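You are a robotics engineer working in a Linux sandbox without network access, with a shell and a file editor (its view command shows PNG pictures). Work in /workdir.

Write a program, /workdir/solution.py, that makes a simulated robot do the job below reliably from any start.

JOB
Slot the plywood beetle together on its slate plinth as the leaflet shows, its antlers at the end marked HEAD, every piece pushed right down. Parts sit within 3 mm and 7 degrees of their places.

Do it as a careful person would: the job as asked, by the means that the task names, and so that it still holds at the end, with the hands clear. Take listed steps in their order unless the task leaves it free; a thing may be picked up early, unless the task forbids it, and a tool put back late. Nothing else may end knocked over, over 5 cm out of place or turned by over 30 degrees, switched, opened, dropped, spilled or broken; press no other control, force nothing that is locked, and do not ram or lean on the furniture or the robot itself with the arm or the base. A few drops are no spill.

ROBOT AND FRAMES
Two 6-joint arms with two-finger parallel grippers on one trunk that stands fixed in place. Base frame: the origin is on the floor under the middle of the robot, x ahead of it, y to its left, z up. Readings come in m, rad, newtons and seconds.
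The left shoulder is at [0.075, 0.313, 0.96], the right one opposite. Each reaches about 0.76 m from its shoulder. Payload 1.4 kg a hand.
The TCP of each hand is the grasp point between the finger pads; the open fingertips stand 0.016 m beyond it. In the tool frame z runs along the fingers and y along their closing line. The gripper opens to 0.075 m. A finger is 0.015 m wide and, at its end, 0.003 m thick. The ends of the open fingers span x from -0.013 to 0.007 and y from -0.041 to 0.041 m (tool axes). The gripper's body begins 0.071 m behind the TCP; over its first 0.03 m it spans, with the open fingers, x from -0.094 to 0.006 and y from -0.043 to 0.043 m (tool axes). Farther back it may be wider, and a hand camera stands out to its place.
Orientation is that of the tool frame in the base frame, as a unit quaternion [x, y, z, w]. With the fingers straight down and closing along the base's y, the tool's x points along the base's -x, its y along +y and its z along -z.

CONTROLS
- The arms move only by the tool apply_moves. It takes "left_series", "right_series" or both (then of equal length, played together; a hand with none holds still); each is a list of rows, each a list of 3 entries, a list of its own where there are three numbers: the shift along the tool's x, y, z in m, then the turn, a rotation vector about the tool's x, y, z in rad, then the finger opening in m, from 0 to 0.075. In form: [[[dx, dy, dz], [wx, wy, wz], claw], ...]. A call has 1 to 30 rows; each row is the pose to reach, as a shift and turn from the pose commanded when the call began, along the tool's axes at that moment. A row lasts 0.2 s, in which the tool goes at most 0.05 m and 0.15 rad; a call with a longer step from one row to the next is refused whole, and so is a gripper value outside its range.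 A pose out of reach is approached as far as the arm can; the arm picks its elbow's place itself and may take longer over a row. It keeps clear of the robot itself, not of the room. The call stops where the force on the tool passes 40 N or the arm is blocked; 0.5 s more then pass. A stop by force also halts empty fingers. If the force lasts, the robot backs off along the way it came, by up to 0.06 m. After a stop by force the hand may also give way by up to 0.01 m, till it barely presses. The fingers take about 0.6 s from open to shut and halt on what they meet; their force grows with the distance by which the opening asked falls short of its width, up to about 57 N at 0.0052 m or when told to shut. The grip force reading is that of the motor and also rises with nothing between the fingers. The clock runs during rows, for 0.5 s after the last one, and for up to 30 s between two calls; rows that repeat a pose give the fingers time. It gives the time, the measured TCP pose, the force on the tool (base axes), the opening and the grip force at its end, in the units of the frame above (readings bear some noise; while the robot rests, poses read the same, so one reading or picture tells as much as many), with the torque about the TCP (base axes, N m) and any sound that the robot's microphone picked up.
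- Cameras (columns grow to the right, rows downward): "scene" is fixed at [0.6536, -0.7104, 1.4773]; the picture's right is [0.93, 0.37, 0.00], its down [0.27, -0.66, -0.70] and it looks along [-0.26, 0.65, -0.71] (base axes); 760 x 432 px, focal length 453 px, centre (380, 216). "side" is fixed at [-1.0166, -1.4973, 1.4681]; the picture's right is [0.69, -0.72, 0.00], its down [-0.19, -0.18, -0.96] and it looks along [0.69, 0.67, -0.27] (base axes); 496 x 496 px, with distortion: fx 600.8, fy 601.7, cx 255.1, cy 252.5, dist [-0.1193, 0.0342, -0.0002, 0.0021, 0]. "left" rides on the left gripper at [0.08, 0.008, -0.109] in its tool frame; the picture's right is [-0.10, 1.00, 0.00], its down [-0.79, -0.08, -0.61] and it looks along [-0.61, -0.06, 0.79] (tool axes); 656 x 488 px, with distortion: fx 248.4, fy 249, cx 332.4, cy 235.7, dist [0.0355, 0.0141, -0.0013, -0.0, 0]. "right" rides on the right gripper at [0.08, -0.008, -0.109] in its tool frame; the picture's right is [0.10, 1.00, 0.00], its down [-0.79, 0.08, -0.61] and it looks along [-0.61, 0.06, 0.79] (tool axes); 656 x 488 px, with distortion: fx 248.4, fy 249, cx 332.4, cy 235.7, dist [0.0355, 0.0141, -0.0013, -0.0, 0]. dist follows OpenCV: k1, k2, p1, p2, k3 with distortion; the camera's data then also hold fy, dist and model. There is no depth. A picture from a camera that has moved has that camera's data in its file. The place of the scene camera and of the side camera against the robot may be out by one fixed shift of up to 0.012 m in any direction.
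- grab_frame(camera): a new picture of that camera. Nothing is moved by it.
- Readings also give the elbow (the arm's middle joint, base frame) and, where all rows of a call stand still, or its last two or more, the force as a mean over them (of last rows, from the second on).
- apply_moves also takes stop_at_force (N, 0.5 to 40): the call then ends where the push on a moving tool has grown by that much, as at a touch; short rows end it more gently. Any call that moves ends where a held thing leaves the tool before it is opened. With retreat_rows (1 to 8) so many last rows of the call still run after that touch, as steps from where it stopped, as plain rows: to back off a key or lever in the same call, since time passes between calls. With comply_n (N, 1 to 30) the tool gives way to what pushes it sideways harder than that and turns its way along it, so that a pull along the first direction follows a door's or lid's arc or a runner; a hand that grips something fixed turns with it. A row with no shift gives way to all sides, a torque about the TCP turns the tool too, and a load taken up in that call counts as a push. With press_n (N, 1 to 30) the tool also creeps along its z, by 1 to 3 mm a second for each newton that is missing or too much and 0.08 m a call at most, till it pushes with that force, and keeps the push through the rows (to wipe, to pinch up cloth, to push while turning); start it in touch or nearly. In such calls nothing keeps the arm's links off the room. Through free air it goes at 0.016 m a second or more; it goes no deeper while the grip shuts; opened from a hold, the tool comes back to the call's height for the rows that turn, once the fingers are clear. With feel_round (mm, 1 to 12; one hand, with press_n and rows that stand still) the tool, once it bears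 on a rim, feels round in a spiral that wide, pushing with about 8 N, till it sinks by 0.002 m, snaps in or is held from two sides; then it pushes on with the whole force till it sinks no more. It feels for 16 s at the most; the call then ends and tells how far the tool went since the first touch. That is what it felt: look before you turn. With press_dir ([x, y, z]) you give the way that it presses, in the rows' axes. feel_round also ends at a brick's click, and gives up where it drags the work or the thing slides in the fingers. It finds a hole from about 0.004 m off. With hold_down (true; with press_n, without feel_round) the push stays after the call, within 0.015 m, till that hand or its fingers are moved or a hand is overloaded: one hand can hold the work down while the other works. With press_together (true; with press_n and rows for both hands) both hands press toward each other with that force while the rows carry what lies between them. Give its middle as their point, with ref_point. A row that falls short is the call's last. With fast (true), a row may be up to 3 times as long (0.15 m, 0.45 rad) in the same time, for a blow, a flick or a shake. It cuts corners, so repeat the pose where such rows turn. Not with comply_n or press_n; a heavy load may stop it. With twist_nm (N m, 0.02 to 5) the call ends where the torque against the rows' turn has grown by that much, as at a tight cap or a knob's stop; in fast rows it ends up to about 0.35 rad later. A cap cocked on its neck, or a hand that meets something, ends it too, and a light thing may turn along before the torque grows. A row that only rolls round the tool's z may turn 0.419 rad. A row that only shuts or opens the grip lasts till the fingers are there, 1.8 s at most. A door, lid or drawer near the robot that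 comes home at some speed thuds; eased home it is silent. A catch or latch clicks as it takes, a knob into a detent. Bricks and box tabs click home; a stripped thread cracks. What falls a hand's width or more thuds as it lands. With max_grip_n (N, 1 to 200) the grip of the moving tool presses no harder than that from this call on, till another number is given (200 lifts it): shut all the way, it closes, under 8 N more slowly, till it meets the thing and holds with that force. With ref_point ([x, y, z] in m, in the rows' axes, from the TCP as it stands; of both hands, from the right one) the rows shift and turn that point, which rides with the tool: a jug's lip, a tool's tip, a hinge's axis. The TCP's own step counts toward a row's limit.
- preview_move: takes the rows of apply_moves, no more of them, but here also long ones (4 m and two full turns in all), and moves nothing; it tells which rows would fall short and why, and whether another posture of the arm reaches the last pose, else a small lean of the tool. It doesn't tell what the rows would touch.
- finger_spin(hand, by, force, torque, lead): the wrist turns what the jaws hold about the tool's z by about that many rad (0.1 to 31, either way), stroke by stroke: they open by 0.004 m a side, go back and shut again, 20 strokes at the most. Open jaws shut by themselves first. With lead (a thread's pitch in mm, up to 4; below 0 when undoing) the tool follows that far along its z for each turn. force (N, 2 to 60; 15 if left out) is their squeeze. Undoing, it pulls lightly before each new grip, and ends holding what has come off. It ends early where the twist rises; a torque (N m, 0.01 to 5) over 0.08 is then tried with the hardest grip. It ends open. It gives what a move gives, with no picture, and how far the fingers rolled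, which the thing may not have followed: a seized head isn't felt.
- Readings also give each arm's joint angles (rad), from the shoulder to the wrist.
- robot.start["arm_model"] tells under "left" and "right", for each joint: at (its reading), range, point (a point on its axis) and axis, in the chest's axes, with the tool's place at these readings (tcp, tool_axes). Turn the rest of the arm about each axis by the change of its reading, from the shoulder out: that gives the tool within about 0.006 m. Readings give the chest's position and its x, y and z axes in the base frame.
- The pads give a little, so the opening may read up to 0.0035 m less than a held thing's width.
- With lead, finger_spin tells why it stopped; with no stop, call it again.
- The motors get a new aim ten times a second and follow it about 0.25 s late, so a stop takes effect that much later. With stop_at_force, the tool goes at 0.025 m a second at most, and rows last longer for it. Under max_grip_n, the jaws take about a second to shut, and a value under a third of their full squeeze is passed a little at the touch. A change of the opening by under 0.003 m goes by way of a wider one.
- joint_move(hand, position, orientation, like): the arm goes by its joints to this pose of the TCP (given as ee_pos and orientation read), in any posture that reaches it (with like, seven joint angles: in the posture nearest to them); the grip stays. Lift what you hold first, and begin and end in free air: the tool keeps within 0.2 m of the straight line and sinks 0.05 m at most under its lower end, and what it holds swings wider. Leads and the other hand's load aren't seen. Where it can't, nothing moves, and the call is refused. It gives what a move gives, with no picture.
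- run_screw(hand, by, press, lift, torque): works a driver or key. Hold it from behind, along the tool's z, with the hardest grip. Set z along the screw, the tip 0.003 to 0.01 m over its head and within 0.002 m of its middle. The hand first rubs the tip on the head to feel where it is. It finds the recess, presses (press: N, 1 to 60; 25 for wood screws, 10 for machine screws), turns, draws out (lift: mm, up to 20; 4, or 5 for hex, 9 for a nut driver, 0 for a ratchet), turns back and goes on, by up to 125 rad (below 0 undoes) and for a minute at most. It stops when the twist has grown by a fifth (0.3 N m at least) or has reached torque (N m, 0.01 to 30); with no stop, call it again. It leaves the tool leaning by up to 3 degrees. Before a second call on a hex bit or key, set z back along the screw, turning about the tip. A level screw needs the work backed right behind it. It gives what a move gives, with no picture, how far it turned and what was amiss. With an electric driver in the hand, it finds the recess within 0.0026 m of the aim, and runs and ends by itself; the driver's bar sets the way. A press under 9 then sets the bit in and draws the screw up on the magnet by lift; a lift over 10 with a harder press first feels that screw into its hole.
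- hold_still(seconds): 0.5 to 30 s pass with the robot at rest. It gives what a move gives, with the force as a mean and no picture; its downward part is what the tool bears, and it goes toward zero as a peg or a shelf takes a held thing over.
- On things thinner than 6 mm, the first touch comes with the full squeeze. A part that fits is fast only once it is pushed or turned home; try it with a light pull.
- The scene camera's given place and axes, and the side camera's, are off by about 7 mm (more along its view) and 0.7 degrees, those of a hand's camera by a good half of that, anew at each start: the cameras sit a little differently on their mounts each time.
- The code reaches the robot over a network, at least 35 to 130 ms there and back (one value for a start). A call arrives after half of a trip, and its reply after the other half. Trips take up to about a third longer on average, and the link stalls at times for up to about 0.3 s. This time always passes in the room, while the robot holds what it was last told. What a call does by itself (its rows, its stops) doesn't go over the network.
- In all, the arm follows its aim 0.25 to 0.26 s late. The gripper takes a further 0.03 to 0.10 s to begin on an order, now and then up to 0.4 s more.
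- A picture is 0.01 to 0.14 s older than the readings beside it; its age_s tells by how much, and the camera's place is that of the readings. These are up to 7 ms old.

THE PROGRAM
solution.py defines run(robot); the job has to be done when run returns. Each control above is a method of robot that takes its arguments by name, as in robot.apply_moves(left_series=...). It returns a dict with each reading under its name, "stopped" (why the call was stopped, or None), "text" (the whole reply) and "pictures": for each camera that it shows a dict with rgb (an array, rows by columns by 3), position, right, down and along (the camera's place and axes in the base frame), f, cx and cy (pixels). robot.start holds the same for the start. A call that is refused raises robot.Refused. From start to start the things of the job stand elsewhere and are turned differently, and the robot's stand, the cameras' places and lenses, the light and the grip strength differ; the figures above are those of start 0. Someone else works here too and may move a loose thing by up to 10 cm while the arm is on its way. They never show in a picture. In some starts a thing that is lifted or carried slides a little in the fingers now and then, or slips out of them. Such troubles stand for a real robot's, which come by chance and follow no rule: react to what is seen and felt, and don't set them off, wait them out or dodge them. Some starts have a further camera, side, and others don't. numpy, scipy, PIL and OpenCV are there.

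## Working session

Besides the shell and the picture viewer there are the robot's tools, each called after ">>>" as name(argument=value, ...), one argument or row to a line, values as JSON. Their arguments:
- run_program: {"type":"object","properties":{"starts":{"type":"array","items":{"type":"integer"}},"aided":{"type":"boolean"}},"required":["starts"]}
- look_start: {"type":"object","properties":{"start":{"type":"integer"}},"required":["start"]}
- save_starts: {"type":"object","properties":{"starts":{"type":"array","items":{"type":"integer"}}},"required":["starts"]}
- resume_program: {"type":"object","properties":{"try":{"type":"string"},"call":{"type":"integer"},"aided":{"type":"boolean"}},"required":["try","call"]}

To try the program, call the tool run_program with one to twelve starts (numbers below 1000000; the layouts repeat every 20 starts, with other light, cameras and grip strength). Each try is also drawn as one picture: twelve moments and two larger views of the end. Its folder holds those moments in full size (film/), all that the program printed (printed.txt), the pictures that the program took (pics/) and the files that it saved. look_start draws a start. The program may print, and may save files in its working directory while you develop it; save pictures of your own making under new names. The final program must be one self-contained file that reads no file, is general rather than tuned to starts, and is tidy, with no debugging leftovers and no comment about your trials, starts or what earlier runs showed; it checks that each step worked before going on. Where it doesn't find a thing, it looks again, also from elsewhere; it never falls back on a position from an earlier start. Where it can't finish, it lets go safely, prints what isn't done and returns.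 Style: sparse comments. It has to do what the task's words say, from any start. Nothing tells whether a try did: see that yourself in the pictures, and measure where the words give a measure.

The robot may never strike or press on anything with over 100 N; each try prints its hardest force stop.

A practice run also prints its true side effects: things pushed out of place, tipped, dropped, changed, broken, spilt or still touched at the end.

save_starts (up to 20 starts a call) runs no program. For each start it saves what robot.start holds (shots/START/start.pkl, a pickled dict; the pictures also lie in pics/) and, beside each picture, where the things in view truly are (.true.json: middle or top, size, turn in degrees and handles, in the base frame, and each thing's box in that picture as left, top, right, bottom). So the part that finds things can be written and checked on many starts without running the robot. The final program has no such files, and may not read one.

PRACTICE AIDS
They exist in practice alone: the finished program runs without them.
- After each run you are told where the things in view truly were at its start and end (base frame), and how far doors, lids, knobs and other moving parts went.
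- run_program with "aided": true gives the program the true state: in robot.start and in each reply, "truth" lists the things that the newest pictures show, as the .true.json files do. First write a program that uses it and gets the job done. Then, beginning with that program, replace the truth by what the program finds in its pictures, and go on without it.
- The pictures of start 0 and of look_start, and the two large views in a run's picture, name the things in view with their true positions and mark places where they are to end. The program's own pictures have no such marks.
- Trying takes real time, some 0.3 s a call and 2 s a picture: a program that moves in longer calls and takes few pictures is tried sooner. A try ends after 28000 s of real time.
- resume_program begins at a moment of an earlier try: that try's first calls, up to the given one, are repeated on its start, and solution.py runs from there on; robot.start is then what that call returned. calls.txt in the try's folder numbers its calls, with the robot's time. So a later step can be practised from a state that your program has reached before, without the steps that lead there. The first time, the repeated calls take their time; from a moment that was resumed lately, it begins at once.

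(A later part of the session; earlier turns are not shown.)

```bash
cd /workdir; ls; ls dev src; wc -l src/*; cat dev/toy.py
```

```text
dev
pics
runs
shots
solution.py
src
start0
dev:
__pycache__
_e.py
_t.py
ba.py
build.py
c1.py
c10.py
c11.py
c12.py
c2.py
c3.py
c4.py
c5.py
c6.py
c7.py
c8.py
c9.py
d1.py
d2.py
d3.py
driver.py
drops.py
e1.py
e2.py
e3.py
e4.py
e5.py
ed.py
eng.py
fin.py
flatposes.pkl
geo.py
kin0.py
lg
lib.py
log.txt
mot0.py
mot1.py
mot2.py
ov.py
p1.py
py
q1.py
q2.py
q3.py
rackposes.pkl
shapes.py
slips.py
sm
survey.pkl
survey2.pkl
sv.py
sv2.py
svb.py
t1.py
t2.py
t3.py
t4.py
t5.py
t6.py
t7.py
t8.py
t9.py
tb.py
toy.py
toyx.py
tv.py
vw.py
x1.py

src:
a_base.py
b_solid.py
c_view.py
d_chain.py
e_kit.py
f_belief.py
g_hand.py
h_scene.py
i_plan.py
j_skill.py
k_fitting.py
l_rescue.py
m_job.py
    76 src/a_base.py
    63 src/b_solid.py
   158 src/c_view.py
    79 src/d_chain.py
   148 src/e_kit.py
   153 src/f_belief.py
   279 src/g_hand.py
   182 src/h_scene.py
   370 src/i_plan.py
   274 src/j_skill.py
   201 src/k_fitting.py
   341 src/l_rescue.py
   134 src/m_job.py
  2458 total
from lib import *
class Toy:
    class Refused(Exception): pass
    def __init__(s,st,events=None):
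        s.start=Fake(st).start;s.S=ideal(st);s.cmd={h.side:h.chain.pose(h.q) for h in s.S.hands};s.w={k:.075 for k in s.cmd};s.n=0;s.events=events or (lambda s:None);s.rng=np.random.default_rng(0)
        s.H={h.side:h for h in s.S.hands}
    def reply(s,stopped=None):
        r=dict(stopped=stopped,text='')
        for k,h in s.H.items():
            T=h.chain.pose(h.q);r.update({k+'_ee_pos':T[:3,3].tolist(),k+'_orientation':Rotation.from_matrix(T[:3,:3]).as_quat().tolist(),k+'_width':s.w[k],k+'_ft_force':[0,0,0],k+'_joint angles':[0]*7})
            for pair in (h.fingers,h.masks):
                for f,sg in zip(pair,(-1,1)): f.local=frame(p=sg*s.w[k]/2*Y)
        return r
    def floor(s,p):
        loc=inv(s.S.plinth.pose)@p.pose
        for name,seat in sum(STEPS,[]):
            if name==p.name and np.linalg.norm((loc-seat)[:2,3])<.013: return (s.S.plinth.pose@seat)[2,3]
        z=s.S.ground(p.pose[:3,3])
        return z if z==z else .746
    def goto(s,h,T):
        q=h.chain.solve(T)
        if h.chain.slack(q)<0 or q[2]<0.01: note('TOY out of reach',q)
        q0=h.q;f=s.floor(h.piece) if h.piece else 0;z0=h.piece.pose[2,3] if h.piece else 0
        h.tool.q=h.q.clip(q-FRICTION,q+FRICTION);h.tool.lean=np.tanh((q-h.q)/(.5*FRICTION));s.S.belief.refresh()
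        if h.piece:
            z=h.piece.pose[2,3]
            if f>.76 and z0<f+.009 and z<f+.009:
                h.tool.q=h.chain.solve(lifted(h.chain.pose(q0),z-z0));s.S.belief.refresh();z=h.piece.pose[2,3]
            if z<f or (z0<f+.001 and (h.chain.pose(q)[2,3]<h.chain.pose(q0)[2,3])):
                h.tool.q=q0+(h.q-q0)*np.clip((z0-f)/max(z0-z,1e-6),0,1)*(z0>f+.001);s.S.belief.refresh()
    def apply_moves(s,max_grip_n=None,**a):
        (k,rows),=a.items();k=k[:-7];h=s.H[k];o=s.cmd[k];last=o;assert 1<=len(rows)<=30
        for d,w,c in rows:
            T=o@twist(np.r_[d,w]);st=untwist(inv(last)@T);assert np.linalg.norm(st[:3])<.05 and np.linalg.norm(st[3:])<.15 and 0<=c<=.075;last=T
            s.goto(h,T)
            if c<.005 and not h.piece and s.w[k]>.005:
                for p in s.S.pieces:
                    if p.kind.distance(carry(inv(p.pose)@h.pose,[[0,0,.01]]))[0]<.006:
                        G=grasps(p.name)[0];Skills.take_up(None,h,p,G[np.abs(G-inv(p.pose)@h.pose)[:,:3].__mul__([1,1,1,30]).sum((1,2)).argmin()],FLAT);break
            if c>.008 and h.piece:
                p=h.piece;h.piece=None
                if p.parent is h.tool:
                    T2=frame(turn(Z*yawof(p.pose)*DEG),[*p.pose[:2,3],s.floor(p)]);L=inv(s.S.plinth.pose)@T2;L=min([L+0]*0+[w for n,se in sum(STEPS,[]) if n==p.name for w in (se,se@spin(2,np.pi)) if np.abs(w-L)[:3].__mul__([1,1,1,30]).max()<.45] or [L],key=lambda w:np.abs(w-L).sum());p.put(s.S.plinth,L,IN_GROOVE);p.place='seated'
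            s.w[k]=max(c,h.piece.pinch.width-.0005 if h.piece else 0)
        s.cmd[k]=last;s.n+=1;s.events(s);return s.reply()
    def joint_move(s,hand,position,orientation,like):
        s.cmd[hand]=frame(Rotation.from_quat(orientation).as_matrix(),position);s.goto(s.H[hand],s.cmd[hand]);return s.reply()
    def hold_still(s,seconds): return s.reply()
    def grab_frame(s,camera):
        h=s.H[camera];T=h.chain.pose(h.q)@h.camera.local;p=dict(s.start['pictures'][camera],position=T[:3,3],right=T[:3,0],down=T[:3,1],along=T[:3,2],dist=[0]*5);p['fy']=p['f']
        v=View(p);v.pose=h.camera.pose;B=s.S.slabs+s.S.pieces+[b for x in s.S.hands for b in x.fingers+[x.palm]]+[s.S.bench]
        big=copy(v);big.f,big.c,big.w,big.h=2*v.f,2*v.c+.5,2*v.w,2*v.h
        ids,_,col,_=big.render(B);im=cv2.resize(np.nan_to_num(col,nan=200)[ids].astype(np.float32),(v.w,v.h),interpolation=cv2.INTER_AREA)
        p['rgb']=(cv2.GaussianBlur(im,(0,0),.6)+s.rng.normal(size=im.shape)*2).clip(0,255).astype(np.uint8)
        return dict(pictures={camera:p},text='',stopped=None)
if __name__=='__main__':
    os.makedirs('/tmp/toy'+sys.argv[1],exist_ok=True);os.chdir('/tmp/toy'+sys.argv[1])
    run(Counted(Toy(int(sys.argv[1]))))
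```

```bash
cd /workdir; cat src/m_job.py; cat dev/slips.py; cat dev/driver.py
```

```text
TOW, TOW_LIMIT = 0.038, 0.046


class Job(Rescue):
    filled, home = 0, None

    def plan(self, pieces, seat):
        """The route for the next move toward a seat, and whether it leads there."""
        for planner in (direct_route, relay_route):
            routes = [route for route in (planner(self.scene, piece, seat) for piece in pieces) if route]
            if routes:
                return min(routes, key=lambda route: route.cost), planner is direct_route
        return None, False

    def fill(self, name, seat):
        """Bring a piece into a seat, in as many moves as it takes."""
        pieces = [p for p in self.scene.pieces if p.name == name and p.place != "seated"]
        for _ in range(10):
            try:
                route, direct = self.fetch(pieces, seat)
                if route and self.deliver(route, direct, seat):
                    return
            except Slipped:
                note("!! slipped", name)
                self.drop(next(hand for hand in self.hands if hand.piece))
        raise Stuck(f"the {name} does not go in")

    def fetch(self, pieces, seat):
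        """Take up one of these pieces, a stray one first; returns its route, if it is held, and whether that leads to the seat."""
        for piece in pieces:
            if piece.place == "lost":
                self.seek(piece)
        for place in ("loose", "fallen", "rack"):
            these = [piece for piece in pieces if piece.place == place]
            route, direct = self.plan(these, seat) if place != "fallen" else (None, False)
            if route:
                note("=====", route.piece.name, route.hand.side, direct, "cost %.1f lean %.0f tilt %.0f" % (route.cost, route.lean / DEG, np.arcsin(route.grasp[0, 2]) / DEG), route.grasp[:3, 3] / MM, "EDGE %.0f" % (np.arcsin(route.grasp[1, 2]) / DEG) if edgewise(route.grasp) else "")
                if self.pick(route):
                    return route, direct
                self.seek(route.piece)
                return None, False
            for piece in these:
                hold = best_hold(self.scene, piece, seat)
                note("best hold", piece.name, place, bool(hold))
                if hold:
                    route = self.retrieve(piece, hold, seat)
                    if route is None:
                        self.seek(piece)
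                    return route, route and route.seat is not None
        raise Stuck(f"the {pieces[0].name} cannot be taken from where it is")

    def deliver(self, route, direct, seat):
        """Carry a held piece on; True if it goes into the seat, else it is stood down to be taken anew."""
        piece = route.piece
        if direct and self.install(route):
            return True
        if direct or route.seat is None:
            route = relay_route(self.scene, piece, seat)
        if route is None:
            raise Stuck(f"the {piece.name} does not go in")
        self.set_down(route.hand, route.seat)
        return False

    def install(self, route):
        fitting = Fitting(self, route.hand, route.seat)
        if not fitting.run():
            return False
        if not self.scene.seated() and awkward(self.scene):
            self.draw_near(fitting)
            if not (fitting.drive() or fitting.run()):
                return False
        for _ in range(3):
            if fitting.release():
                return True
            if not self.grasp(route._replace(lean=0)):
                break
            if not (fitting.drive() or fitting.run()):
                return False
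        raise Stuck(f"the {route.piece.name} does not stay down")

    def draw_near(self, fitting):
        """Bring the plinth nearer, and back again where a jerk has taken it too far from its place."""
        plinth, rack = self.scene.plinth, self.scene.racks[0]
        self.home = inv(rack.pose) @ plinth.pose if self.home is None else self.home
        for _ in range(4):
            moved = (rack.pose @ self.home - plinth.pose)[:2, 3]
            note("towed", moved / MM)
            if moved[0] > TOW - 0.007 and np.linalg.norm(moved) < TOW_LIMIT:
                return
            fitting.tow(TOW - moved[0] if moved[0] < TOW - 0.007 else TOW - np.linalg.norm(moved))

    def build(self):
        self.survey()
        for name, seat in SEATS[self.filled:]:
            note("checkpoint", self)
            self.fill(name, seat)
            self.filled += 1
        note("checkpoint", self)

    def inspect(self):
        """Look the beetle over from both sides; returns the pieces that are not right down."""
        pieces, matches = self.scene.seated(), []
        for hand in self.hands:
            self.park(hand.other)
            self.watch(hand, self.scene.seated("spine")[0])
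            self.jostle()
            matches.append(self.look(hand, *pieces))
        rise = lambda piece: (inv(self.scene.plinth.pose @ piece.seat) @ piece.pose)[2, 3]
        note("inspect", [(p.name, round(rise(p) / MM, 1)) for p in pieces])
        return [p for p in pieces if rise(p) > 0.003 or all(missing(match, p) for match in matches)]

    def leave(self):
        """Stand down whatever is still held and take the hands clear."""
        for hand in self.hands:
            spot = resting_spot(self.scene, hand) if hand.piece else None
            if spot is not None:
                self.set_down(hand, spot)
        for hand in self.hands:
            self.park(hand)


def run(robot):
    job = Job(robot)
    try:
        job.build()
        faults = [piece.name for piece in job.inspect()]
        print(f"Not right down: {', '.join(faults)}." if faults else "The beetle is built, with every piece right down.")
    except (Stuck, robot.Refused) as trouble:
        left = [name for name, _ in SEATS[job.filled:]]
        print(f"Stopped: {trouble}. Not done: {', '.join(left) or 'the last check'}.")
    try:
        job.leave()
    except (Stuck, Slipped, robot.Refused) as trouble:
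        print(f"The hands could not be taken clear: {trouble}.")
import sys; sys.path.insert(0,'/workdir/dev')
import lib
from lib import *
P=0.33
class Slippy(Counted):
    """Lets a held piece go at a random row of a carry."""
    K=None;armed=None;seen=None
    def __getattr__(s,k):
        f=Counted.__getattr__(s,k)
        if k!='apply_moves': return f
        def call(**a):
            key=[x for x in a if x.endswith('_series')][0];h=[h for h in s.K.hands if h.side==key[:-7]][0];rows=a[key]
            names=[];fr=sys._getframe(1)
            while fr: names.append(fr.f_code.co_name);fr=fr.f_back
            if h.piece and 'pick' in names and h.piece not in s.done:
                s.done.add(h.piece);s.armed=int(s.rng.uniform(2,42)) if s.rng.random()<P else None
            if not h.piece or not('pick' in names or 'travel' in names): s.armed=None if h.piece else s.armed
            elif s.armed is not None:
                if s.armed<len(rows):
                    j=s.armed;s.armed=None;note('INJECT',h.piece.name,'row',j,'call',s.n+1)
                    rows=rows[:j+4];rows=rows+rows[-1:]*min(j+4-len(rows),30-len(rows))
                    rows=[[d,w,.014 if i>=min(j,len(rows)-3) else c] for i,(d,w,c) in enumerate(rows)]
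                    f(**{key:rows});r=f(**{key:[[[0,0,0],[0,0,0],0]]*3});r['stopped']='dropped';return r
                s.armed-=len(rows)
            return f(**a)
        return call
def run(robot):
    st=int(os.getcwd().split('start')[1].split('_')[0]);robot=Slippy(robot);robot.rng=np.random.default_rng(st);robot.done=set()
    J=Job
    def make(r):
        robot.K=K=J(r);seek=K.seek
        return K
    lib.Job=make
    lib.print=lambda *a,**k:(print(*a,**k),k or note('END',*a))
    lib.run(robot)
import sys; sys.path.insert(0,'/workdir/dev')
import lib
from lib import *
RESUME={}
def run(robot):
    robot=Counted(robot);st=int(os.getcwd().split('start')[1].split('_')[0])
    if st in RESUME:
        K,robot.n=load('/workdir/runs/'+RESUME[st],robot);K.filled=len(K.scene.seated());K.__class__=J=Job
        if not hasattr(K.scene,'untaught'):
            K.scene.untaught=Scene(Fake(st%20)).untaught
            for h in K.hands: h.bearings=True
        K.survey=lambda: K.__dict__.pop('survey')
        def again(r):
            lib.Job=J;return K
        lib.Job=again
    lib.print=lambda *a,**k:(print(*a,**k),k or note('END',*a))
    lib.run(robot)
```

```bash
cd /workdir; cat src/j_skill.py src/k_fitting.py
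```

```text
# How far a seated piece may stand off its seat within its play.
SLACK = {"leg arch": spread((0.5, 0.4, 0.4), (1.5, 0.3, 0.3)), "spine": spread((1, 0.5, 0.7), (0.7, 0.5, 0.3)),
         "name plate": spread((0.4, 0.4, 0.4), (2, 0.3, 0.4)), "wing case": spread((0.6, 0.5, 0.5), (1.5, 0.5, 0.8))}
RIB_SLACK = spread((0.3, 0.4, 0.4), (1.2, 0.7, 1.5))
STANDING = spread((1.5, 1.5, 0.3), (0.3, 0.2, 1.5))
RESTLESS = spread((0.5, 0.5, 0.3), (0.05, 0.05, 0.1))
# Places of the left hand for looking over the bench: x, y, z, and its pitch and yaw in degrees.
SURVEY = [(0.38, 0.2, 1.04, 13, 0), (0.45, 0.24, 1.02, 22, 25), (0.42, 0.16, 1.0, 10, -60),
          (0.34, 0.1, 1.0, 10, -20), (0.4, 0.36, 1.0, 8, -30), (0.48, 0.1, 0.98, 15, -35)]


def note(*words):
    pass


def strays(piece):
    """How far and where a piece may have gone that is not seen at its place."""
    if piece.place == "held":
        steps = [(s, s, z, 0, 0, 0) for s, z in ((0, -1.6), (0, -3.2), (0, -5.2), (0, -7.4), (-4, -2), (4, -2), (-9, -3), (9, -3), (0, 2))]
        return 3 * piece.pinch.slide, steps * piece.pinch.slide
    if piece.place == "seated":
        return spread((1, 1, 6), 2), [spread((0, 0, z), 0) for z in (0, 3, 6, 10, 15, 20)]
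    if piece.place == "fallen":
        return spread(6, 8), [spread((x, 0, z), 0) for x in (0, -7, 7) for z in (0, -7, 7)]
    across = (0, -6, 6) if piece.place == "loose" else (0,)
    return (spread((15, max(across), 0), (3, 0, max(across))),
            [spread((x, y, 0), 0) for x in (0, -7, 7, -15, 15, -25, 25) for y in across])


def missing(match, piece):
    return match.count(piece) > 25 and match.share(piece) < 0.2


def misfit(match, things):
    return match.count(*things) > 300 and match.share(*things) < 0.4


class Skills:
    def __init__(self, robot):
        self.scene = Scene(robot)
        self.belief, self.hands = self.scene.belief, self.scene.hands

    def look(self, hand, *doubts):
        view = self.scene.picture(hand)
        note("before look", self, hand, view)
        match = self.fit(hand, view, doubts)
        note("look", self, hand, view, match)
        return match

    def fit(self, hand, view, doubts=()):
        """Take a picture into the belief; the plinth, held pieces and those in doubt are sought wider if need be."""
        scene, things, plinth = self.scene, self.scene.things(), self.scene.plinth
        for slab in scene.slabs:
            slab.loosen(RESTLESS)
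        match = scene.best_match(view, hand, things, [None])
        if match.share(*things) < 0.45:
            again = scene.best_match(view, hand, things, [self.belief.draw(1.5) for _ in range(4)])
            match = max(match, again, key=lambda m: m.score)
        if match.count(plinth) > 120 and match.share(plinth) < 0.25:
            steps = [untwist(inv(plinth.pose) @ pose) for _, pose in scene.outlines(view, hand, plinth)]
            steps = [step for step in steps if np.linalg.norm(step[:3]) < 0.13 and abs(step[5]) < 0.6]
            match = self.refit(hand, view, match, plinth, ANYWHERE, [np.zeros(6)] + steps, 30)
        for piece in [h.piece for h in self.hands if h.piece] + list(doubts):
            if match.count(piece) > 25 and match.share(piece) < 0.4:
                match = self.refit(hand, view, match, piece, *strays(piece))
        if match.share(*things) > 0.35:
            self.belief.accept(match)
        return match

    def refit(self, hand, view, match, body, sd, steps, gain=4):
        """Try whether the picture fits clearly better with one body shifted."""
        kept, starts = self.belief.P.copy(), np.tile(match.x, (len(steps), 1))
        starts[:, body.at] += steps
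        body.loosen(sd)
        again = self.scene.best_match(view, hand, self.scene.things(), starts, 5.0)
        self.belief.P = kept
        note("refit", body.name, "%.1f %.2f" % (again.score - match.score, again.share(body)), (again.x - match.x)[body.at] / MM)
        return again if again.score > match.score + gain and again.share(body) > 0.25 else match

    def survey(self):
        """Find the slabs and the arms' errors; begin anew while the pictures contradict one another."""
        for places in (SURVEY[:3], SURVEY[3:], SURVEY[::2], SURVEY[1::2]):
            if not all([self.sight(hand, *place) for place in places for hand in self.hands]):
                self.scene.forget()
            elif all(slab.found for slab in self.scene.slabs):
                return
        raise Stuck("the plinth or a rack is not to be seen")

    def sight(self, hand, x, y, z, pitch, yaw):
        """Look over the bench from one place; False if the picture does not fit what is then believed."""
        scene = self.scene
        R = turn(Z * hand.outward * yaw * DEG) @ turn(-Y * pitch * DEG) @ DOWN
        q = hand.chain.solve(frame(R, (x, hand.outward * y, z)))
        if hand.gap(hand.arc(hand.q, q), hand.other).min() < 0.05:
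            hand.other.swing(hand.other.chain.solve(frame(DOWN, (0.28, -0.45 * hand.outward, 0.99))))
        hand.swing(q, opening=WIDE)
        view = scene.picture(hand)
        scene.fit_fingers(view, hand)
        scene.search(view, hand)
        things = scene.things()
        match = scene.best_match(view, hand, things, [None]) if hand.bearings else None
        note("survey", hand.side, [slab.found for slab in scene.slabs], match and "%.2f/%d" % (match.share(*things), match.count(*things)))
        return match is None or not misfit(match, things)

    def load_points(self, hand):
        points = gripper_points(hand.piece.pinch.width if hand.piece else hand.opening)
        if hand.piece:
            points = np.vstack([points, carry(inv(hand.pose) @ hand.piece.pose, hand.piece.kind.rim)])
        return points

    def stops(self, hand, pose):
        """Joint angles that lead over everything on the bench to this pose, and the room they leave the other arm."""
        points, room = self.load_points(hand), Obstacles(self.scene)
        ends = lambda margin: [raised(hand, p, points, room.top + margin) for p in (hand.pose, pose)]
        for margin in (0.045, 0.065, 0.09, 0.12):
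            a, b = ends(margin)
            swept = [carry(T, points) for T in hand.tool.pose_for(hand.arc(a, b, 0.5))]
            if all(room.clearance(p) > 0.012 and room.from_pieces(p) > 0.028 for p in swept):
                break
        low = ends(0.02)
        stops = [low[0], a, b, low[1], hand.tool.joints_for(pose)]
        path = np.vstack([hand.arc(u, v) for u, v in zip([hand.q] + stops, stops)])
        return stops, hand.gap(path, hand.other).min()

    def travel(self, hand, pose, **options):
        """Go over everything to a pose, with the other hand out of the way."""
        hand.drift = (hand.drift / 2).clip(-DRIFT_KEPT, DRIFT_KEPT)
        for attempt in range(3):
            if attempt or self.stops(hand, pose)[1] < 0.04 + 0.04 * bool(hand.piece):
                self.park(hand.other)
            if hand.swing(*self.stops(hand, pose)[0], **options):
                return
            note("!! held up", untwist(inv(pose) @ hand.pose) / MM)
        raise Stuck(f"the {hand.side} arm is held up on its way")

    def park(self, hand):
        """Draw a hand back to its own side, after the other one if that is in its way."""
        poses = {h: frame(DOWN, (0.25, 0.44 * h.outward, 0.97)) for h in self.hands}
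        own, others = (self.stops(h, poses[h])[1] for h in (hand, hand.other))
        for h in [hand.other] * int(own < min(others, 0.03) and not hand.other.piece) + [hand, hand]:
            if np.linalg.norm(h.pose[:3, 3] - poses[h][:3, 3]) > 0.04:
                h.swing(*self.stops(h, poses[h])[0])

    def watch(self, hand, piece, drop=0.0):
        """Bring a free hand to where its camera sees the piece."""
        room, body = Obstacles(self.scene, [piece]), gripper_points(WIDE)
        top = room.top if piece.place == "held" else Obstacles(self.scene).top
        busy = hand.other.nearby([lifted(hand.other.pose, z) for z in (0.015, -drop)])
        for q, cost in zip(*lookouts(hand, hand.other, room, piece.kind, piece.pose, drop)):
            points = carry(hand.tool.pose_for(q), body)
            if hand.gap(q, hand.other, busy).min() > 0.05 and points[:, 2].min() > top + 0.025 and room.clearance(points) > 0.025:
                if np.array_equal(q, hand.q):
                    return True
                stops, gap = self.stops(hand, hand.tool.pose_for(q))
                if gap > 0.035:
                    note("watch", "%.1f" % cost, q)
                    return hand.swing(*stops, rest=2, opening=WIDE)
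        return False

    def grasp(self, route):
        """Close the fingers on a standing piece; False if it isn't there."""
        piece, hand, pinch = route.piece, route.hand, pinch_of(route.piece, route.grasp)
        grasp = lambda: piece.pose @ leaned(route.grasp, route.lean)
        away = way_out(hand, grasp(), piece.kind, piece.pose, pinch.wide, Obstacles(self.scene, [piece], 0))
        above = 0.03 * Z if away is None else (away - grasp())[:3, 3]
        self.travel(hand, shifted(grasp(), above), opening=pinch.wide)
        if not self.close_on(hand, piece, pinch, grasp, above):
            return False
        piece.off[3] += tipping(route.lean)
        self.belief.refresh()
        self.take_up(hand, piece, route.grasp, pinch)
        return True

    def close_on(self, hand, piece, pinch, grasp, above):
        """Go in from above a grasp and shut the fingers; if they do not hold the piece, they go back."""
        out = lambda part: shifted(grasp(), part * above)
        if missing(self.look(hand, piece), piece):
            return False
        gate, narrow = 0.005 / np.linalg.norm(above), pinch.wide - pinch.width < 0.01
        gate, tolerance = (1 - 1.2 * gate, 0.001) if narrow else (gate if pinch.width == FLAT.width else 2.4 * gate, 0.0025)
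        for attempt in range(3):
            self.line_up(hand, out, gate, tolerance)
            miss = np.abs(self.creep(hand, out, gate)).max()
            if miss < 0.003:
                break
        if miss < 0.0045:
            hand.grip(0, 6)
        note("width", hand.width, pinch.width)
        if miss < 0.0045 and abs(hand.width - pinch.width) < 0.004 + 0.05 * pinch.width:
            return True
        hand.grip(pinch.wide)
        hand.line(out(1), 0.008)
        return False

    def land(self, hand, start, goal):
        hand.approach(start, goal)
        miss = (hand.pose - goal)[:3, 3]
        note("grasp miss", miss / MM, hand.drift / MM)
        hand.learn(miss - 0.6 * miss.clip(-0.002, 0.002))
        return miss

    def line_up(self, hand, out, gate, tolerance):
        """Stop short of the grasp until the fingers stand right before it."""
        for attempt in range(5):
            aimed = hand.drift
            miss = self.land(hand, out(gate + 0.5), out(gate))
            if np.abs(miss @ hand.pose[:3, 1]) < tolerance and (np.abs(miss) < (0.003, 0.003, 0.0045)).all():
                break
            if attempt == 1 and tolerance < 0.002:
                self.look(hand)
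        hand.drift = aimed

    def creep(self, hand, out, part):
        """Go the last millimetres by the readings; returns the miss."""
        way = (out(1) - out(0))[:3, 3]
        for _ in range(3):
            left = (hand.pose - out(0))[:3, 3] @ way / (way @ way)
            if left * np.linalg.norm(way) < 0.0013:
                break
            part -= 0.9 * left
            hand.go_on(out(part))
        note("in", (hand.pose - out(0))[:3, 3] / MM, hand.force)
        return (hand.pose - out(0))[:3, 3]

    def pick(self, route):
        if not self.grasp(route):
            return False
        route.hand.line(lifted(route.hand.pose, LIFT + 0.003), 0.006)
        return True

    def take_up(self, hand, piece, grasp, pinch):
        """From now on the piece rides with the hand, squarely between the pads."""
        held, pads = inv(hand.pose) @ piece.pose, frame(p=Z * TIP / 2)
        held = pads @ frame(turn(np.cross(held[:3, :3] @ grasp[:3, 1], Y))) @ inv(pads) @ held
        held[1, 3] -= (held @ grasp @ pads)[1, 3]
        piece.place, piece.pinch, hand.piece = "held", pinch, piece
        piece.put(hand.tool, held, piece.pinch.fixed)

    def observe(self, hand, drop):
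        """Look at a held piece from both hands; returns the hand that sees it best, and what was seen."""
        hand.piece.loosen(hand.piece.pinch.slide)
        eye = hand.other if self.watch(hand.other, hand.piece, drop) else hand
        return eye, [self.look(viewer) for viewer in dict.fromkeys([eye, hand])]

    def let_go(self, hand, place, parent, local, sd):
        piece, room = hand.piece, Obstacles(self.scene, pad=0)
        hand.grip(piece.pinch.narrow, 3)
        piece.place, hand.piece = place, None
        piece.put(parent, local, sd)
        away = way_out(hand, hand.pose, piece.kind, piece.pose, hand.opening, room)
        hand.line(lifted(hand.pose, 0.03) if away is None else away, 0.008, rest=1)

    def set_down(self, hand, spot):
        """Stand the held piece on level ground."""
        piece = hand.piece
        floor = lambda: self.scene.ground(spot[:3, 3])
        goal = lambda z: lifted(spot, z + floor() - spot[2, 3]) @ inv(piece.pose) @ hand.pose
        self.travel(hand, goal(0.035))
        self.observe(hand, 0.035)
        self.line_up(hand, lambda part: goal(0.03 * part), 0.45, 0.002)
        for depth in (0.003, 0.006, 0.009):
            hand.go_on(goal(-depth))
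            note("set down", untwist(inv(spot) @ piece.pose) / MM, hand.force)
            if piece.pose[2, 3] < floor() + 0.001:
                break
        hand.ease()
        bench = self.scene.bench
        self.let_go(hand, "loose", bench, inv(bench.pose) @ self.scene.grounded(upright(piece.pose)), STANDING)
        self.look(hand.other, piece)

    def jostle(self):
        for piece in self.scene.seated():
            self.belief.fade(piece.at, 0.7, SLACK.get(piece.name, RIB_SLACK))
        self.belief.refresh()
CARRIERS = {"leg arch": "plinth", "name plate": "plinth", "spine": "leg arch", "wing case": "large rib"}
HOME = 0.0025


class Fitting:
    """A held piece on its way into its seat."""

    def __init__(self, skills, hand, seat):
        self.skills, self.scene, self.hand, self.piece, self.seat = skills, skills.scene, hand, hand.piece, seat
        self.entry, self.carrier = ENTRY[self.piece.name], CARRIERS.get(self.piece.name, "spine")
        self.eye = hand
        # Beyond the outer legs a plain push would tip the beetle, so there it aims inward.
        self.overhang = max(abs(seat[0, 3]) - LEG_STATIONS[-1] * MM, 0) / 0.042
        self.gentle = self.overhang > 0.6
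        self.inward = -np.sign(seat[0, 3]) * self.overhang * self.scene.plinth.pose[:3, 0]
        # A wing case that misses outward slides down the ribs, so it is aimed toward the spine.
        self.bias = -0.0008 * np.sign(seat[1, 3]) * (self.piece.name == "wing case") * self.scene.plinth.pose[:3, 1]

    def target(self):
        """The seat, shifted along with the slots of the pieces that carry it."""
        plinth, seat, shifts = self.scene.plinth, self.seat, []
        for other in self.scene.seated(self.carrier):
            along = seat[:3, 0]
            crossing = seat[:3, 3] + along * ((other.seat[:3, 3] - seat[:3, 3]) @ along) + Z * self.entry * 0.7
            shifts.append(carry(other.pose @ inv(other.seat), crossing) - carry(plinth.pose, crossing))
        return shifted(plinth.pose @ seat, (np.mean(shifts, 0) if shifts else 0) - 0.0005 * self.inward + self.bias)

    def goal(self, height):
        return lifted(self.target(), height) @ inv(self.piece.pose) @ self.hand.pose

    def said(self):
        return untwist(inv(self.target()) @ self.piece.pose) / MM

    @property
    def height(self):
        return self.piece.pose[2, 3] - self.target()[2, 3]

    @property
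    def aside(self):
        return (self.piece.pose[:3, 3] - self.target()[:3, 3]) * (1, 1, 0)

    @property
    def yaw(self):
        return rotvec(self.piece.pose[:3, :3] @ self.target()[:3, :3].T)[2]

    @property
    def astray(self):
        return np.linalg.norm(self.aside) > 0.005

    def within_reach(self):
        """Whether the seat can be reached with the piece as it now lies in the fingers."""
        fingers = carry(self.goal(0), gripper_points(self.piece.pinch.width, 0))
        return (np.isfinite(strain(self.hand, np.array([self.goal(0), self.goal(self.entry)]), 0.003)).all()
                and Obstacles(self.scene).clearance(fingers) > -0.002)

    def run(self):
        """True once the piece is seen to be home; else it is left in the air above its seat."""
        self.skills.travel(self.hand, self.goal(self.entry + 2 * HOVER))
        self.eye, matches = self.skills.observe(self.hand, self.entry + 2 * HOVER)
        built = self.scene.seated()
        if built and all(match.count(*built) > 80 and match.share(*built) < 0.2 for match in matches):
            raise Stuck("the beetle no longer stands as it was built")
        for attempt in range(14):
            if not self.within_reach():
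                note("!! out of reach")
                break
            if self.enter(attempt) and self.drive():
                return True
            if self.astray and self.height < self.entry:
                self.withdraw()
        self.withdraw()
        return False

    def withdraw(self):
        self.hand.ease()
        self.hand.line(lifted(self.hand.pose, max(self.entry + 0.012 - self.height, 0)), 0.006)

    def enter(self, attempt):
        """Come down on the level where the piece may catch; True once it is past."""
        hand, level = self.hand, min(self.height, self.entry)
        depth = 0.007 if self.gentle else 0.009
        hand.approach(self.goal(level + 0.017), self.goal(level + 0.003), self.goal(level - depth))
        note("peck", self.said(), hand.force, hand.drift / MM)
        aside, yaw = self.aside, self.yaw
        if level - 0.004 < self.height < level + 0.001:
            hand.go_on(self.goal(level - 1.4 * depth))
            note("nudge", self.said(), hand.force)
        if self.height < level - 0.004:
            return not self.astray
        if self.height > level + 0.003 or attempt % 3 == 1:
            self.piece.loosen(self.piece.pinch.slide / 2)
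            self.skills.look(self.eye)
        self.skills.look(hand)
        note("seen", self.said())
        if self.height < level - 0.003:
            return not self.astray
        if (self.carrier == "plinth" or attempt > 1) and not self.gentle and self.height < level + 0.003 and self.work(5):
            return True
        hand.learn(0.45 * aside.clip(-0.0025, 0.0025), 0.4 * yaw)
        return False

    def work(self, cycles):
        """Twist the piece under a light push until it sinks."""
        level = self.height
        for cycle in range(cycles):
            if np.linalg.norm(self.aside) > 0.003:
                break
            force = (-400 * self.aside).clip(-1, 1) + 3.5 * self.inward - 4 * Z
            swing = (0.035, 0.05, 0.065)[min(cycle, 2)] if self.carrier == "plinth" else 0.03
            self.hand.wiggle(force, self.piece.pose[:3, 3], -self.yaw, swing)
            note("wiggled", self.said(), self.hand.force)
            if self.height < level - 0.0035:
                self.hand.ease()
                return True
        return False

    def drive(self):
        """Lower the piece along its slot and press it home; True if it is seen to be there."""
        hand, gentle = self.hand, self.gentle
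        while self.height > (0.008 if gentle else 0.004):
            before = self.height
            if np.linalg.norm(self.aside) > 0.0012:
                hand.learn(0.4 * self.aside.clip(-0.0025, 0.0025))
            hand.go_on(self.goal(max(before - (0.009 if gentle else 0.012), 0.003 if gentle else -0.004)))
            note("down", self.said(), hand.force)
            if self.astray:
                return False
            if before - self.height < 0.0015:
                break
        if self.height < 0.0105 or not gentle:
            self.press()
            if 0.003 < self.height < 0.0105:
                self.press()
        if self.settled():
            return True
        if self.height < 0.0105 and not self.astray:
            self.work(2)
            self.press()
            return self.settled()
        self.skills.look(hand)
        return False

    def press(self):
        force = 5.5 * self.inward - (10 - 4 * self.overhang) * Z
        self.hand.push(force, carry(self.piece.pose, 0.012 * Z), np.clip(self.height, 0, 0.009))
        note("pressed", self.said(), self.hand.force)

    def settled(self):
        self.hand.ease()
        self.piece.loosen(self.piece.pinch.slide / 2)
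        self.skills.jostle()
        self.skills.look(self.eye)
        note("seen", self.said())
        return self.height < HOME and not self.astray

    def tow(self, distance):
        """Draw the plinth toward the robot, or back, by the leg that stands in it, no harder than it takes."""
        hand, plinth, way = self.hand, self.scene.plinth, -np.sign(distance) * X
        start, force, done = self.piece.pose, 6, 0
        grasp, lengthwise = inv(start) @ hand.pose, abs(start[0, 0])
        for _ in range(50):
            pull = force * way - (1 + (0.15 + 0.25 * lengthwise) * force) * Z
            wind = hand.wind(pull, carry(self.piece.pose, (0.01 + 0.018 * lengthwise) * Z))
            aim = hand.nearby([shifted(start, (done + 0.008) * way) @ grasp])[0] + wind
            hand.follow(np.linspace(hand.aim, aim, 4)[1:], onward=True)
            before, done = done, (self.piece.pose - start)[:3, 3] @ way
            note("tow", "%.1f %.1f" % (force, done / MM), untwist(inv(start) @ self.piece.pose) / MM, hand.force)
            force += np.clip((0.003 - done + before) / 0.004, -3, 0.8)
            if done > abs(distance) - 0.002 or force > 22:
                break
        hand.ease()
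        moved = upright(self.piece.pose) @ inv(upright(start)) @ plinth.pose
        moved[2, 3] = plinth.pose[2, 3]
        plinth.put(plinth.parent, inv(plinth.parent.pose) @ moved, spread((5, 5, 0), (0, 0, 2)))
        self.piece.loosen(2 * self.piece.pinch.slide)
        for viewer in (self.eye, hand):
            self.skills.look(viewer)

    def release(self):
        """Let go; True if the piece is then seen to be right down."""
        piece, scene = self.piece, self.scene
        spine = scene.seated("spine") if self.carrier not in ("plinth", "leg arch") else []
        parent, local = (spine[0], inv(spine[0].seat) @ self.seat) if spine else (scene.plinth, self.seat)
        piece.seat = self.seat
        self.skills.let_go(self.hand, "seated", parent, local, SLACK.get(piece.name, RIB_SLACK) + spread((0, 0, 1), 0))
        self.skills.jostle()
        return self.stays()

    def stays(self):
        """Whether the piece is seen right down, from where the hands are or else from better places."""
        missed = 0
        for viewer, anew in ((self.eye, False), (self.hand, False), (self.hand.other, True), (self.hand, True)):
            if anew and not self.skills.watch(viewer, self.piece):
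                continue
            match = self.skills.look(viewer, self.piece)
            note("seated?", self.piece.name, self.said(), "%.2f" % match.share(self.piece), match.count(self.piece))
            if match.share(self.piece) > 0.25 and self.height < HOME:
                return True
            missed += missing(match, self.piece)
        note("not seated", self.said())
        return self.height < HOME and missed < 2
```

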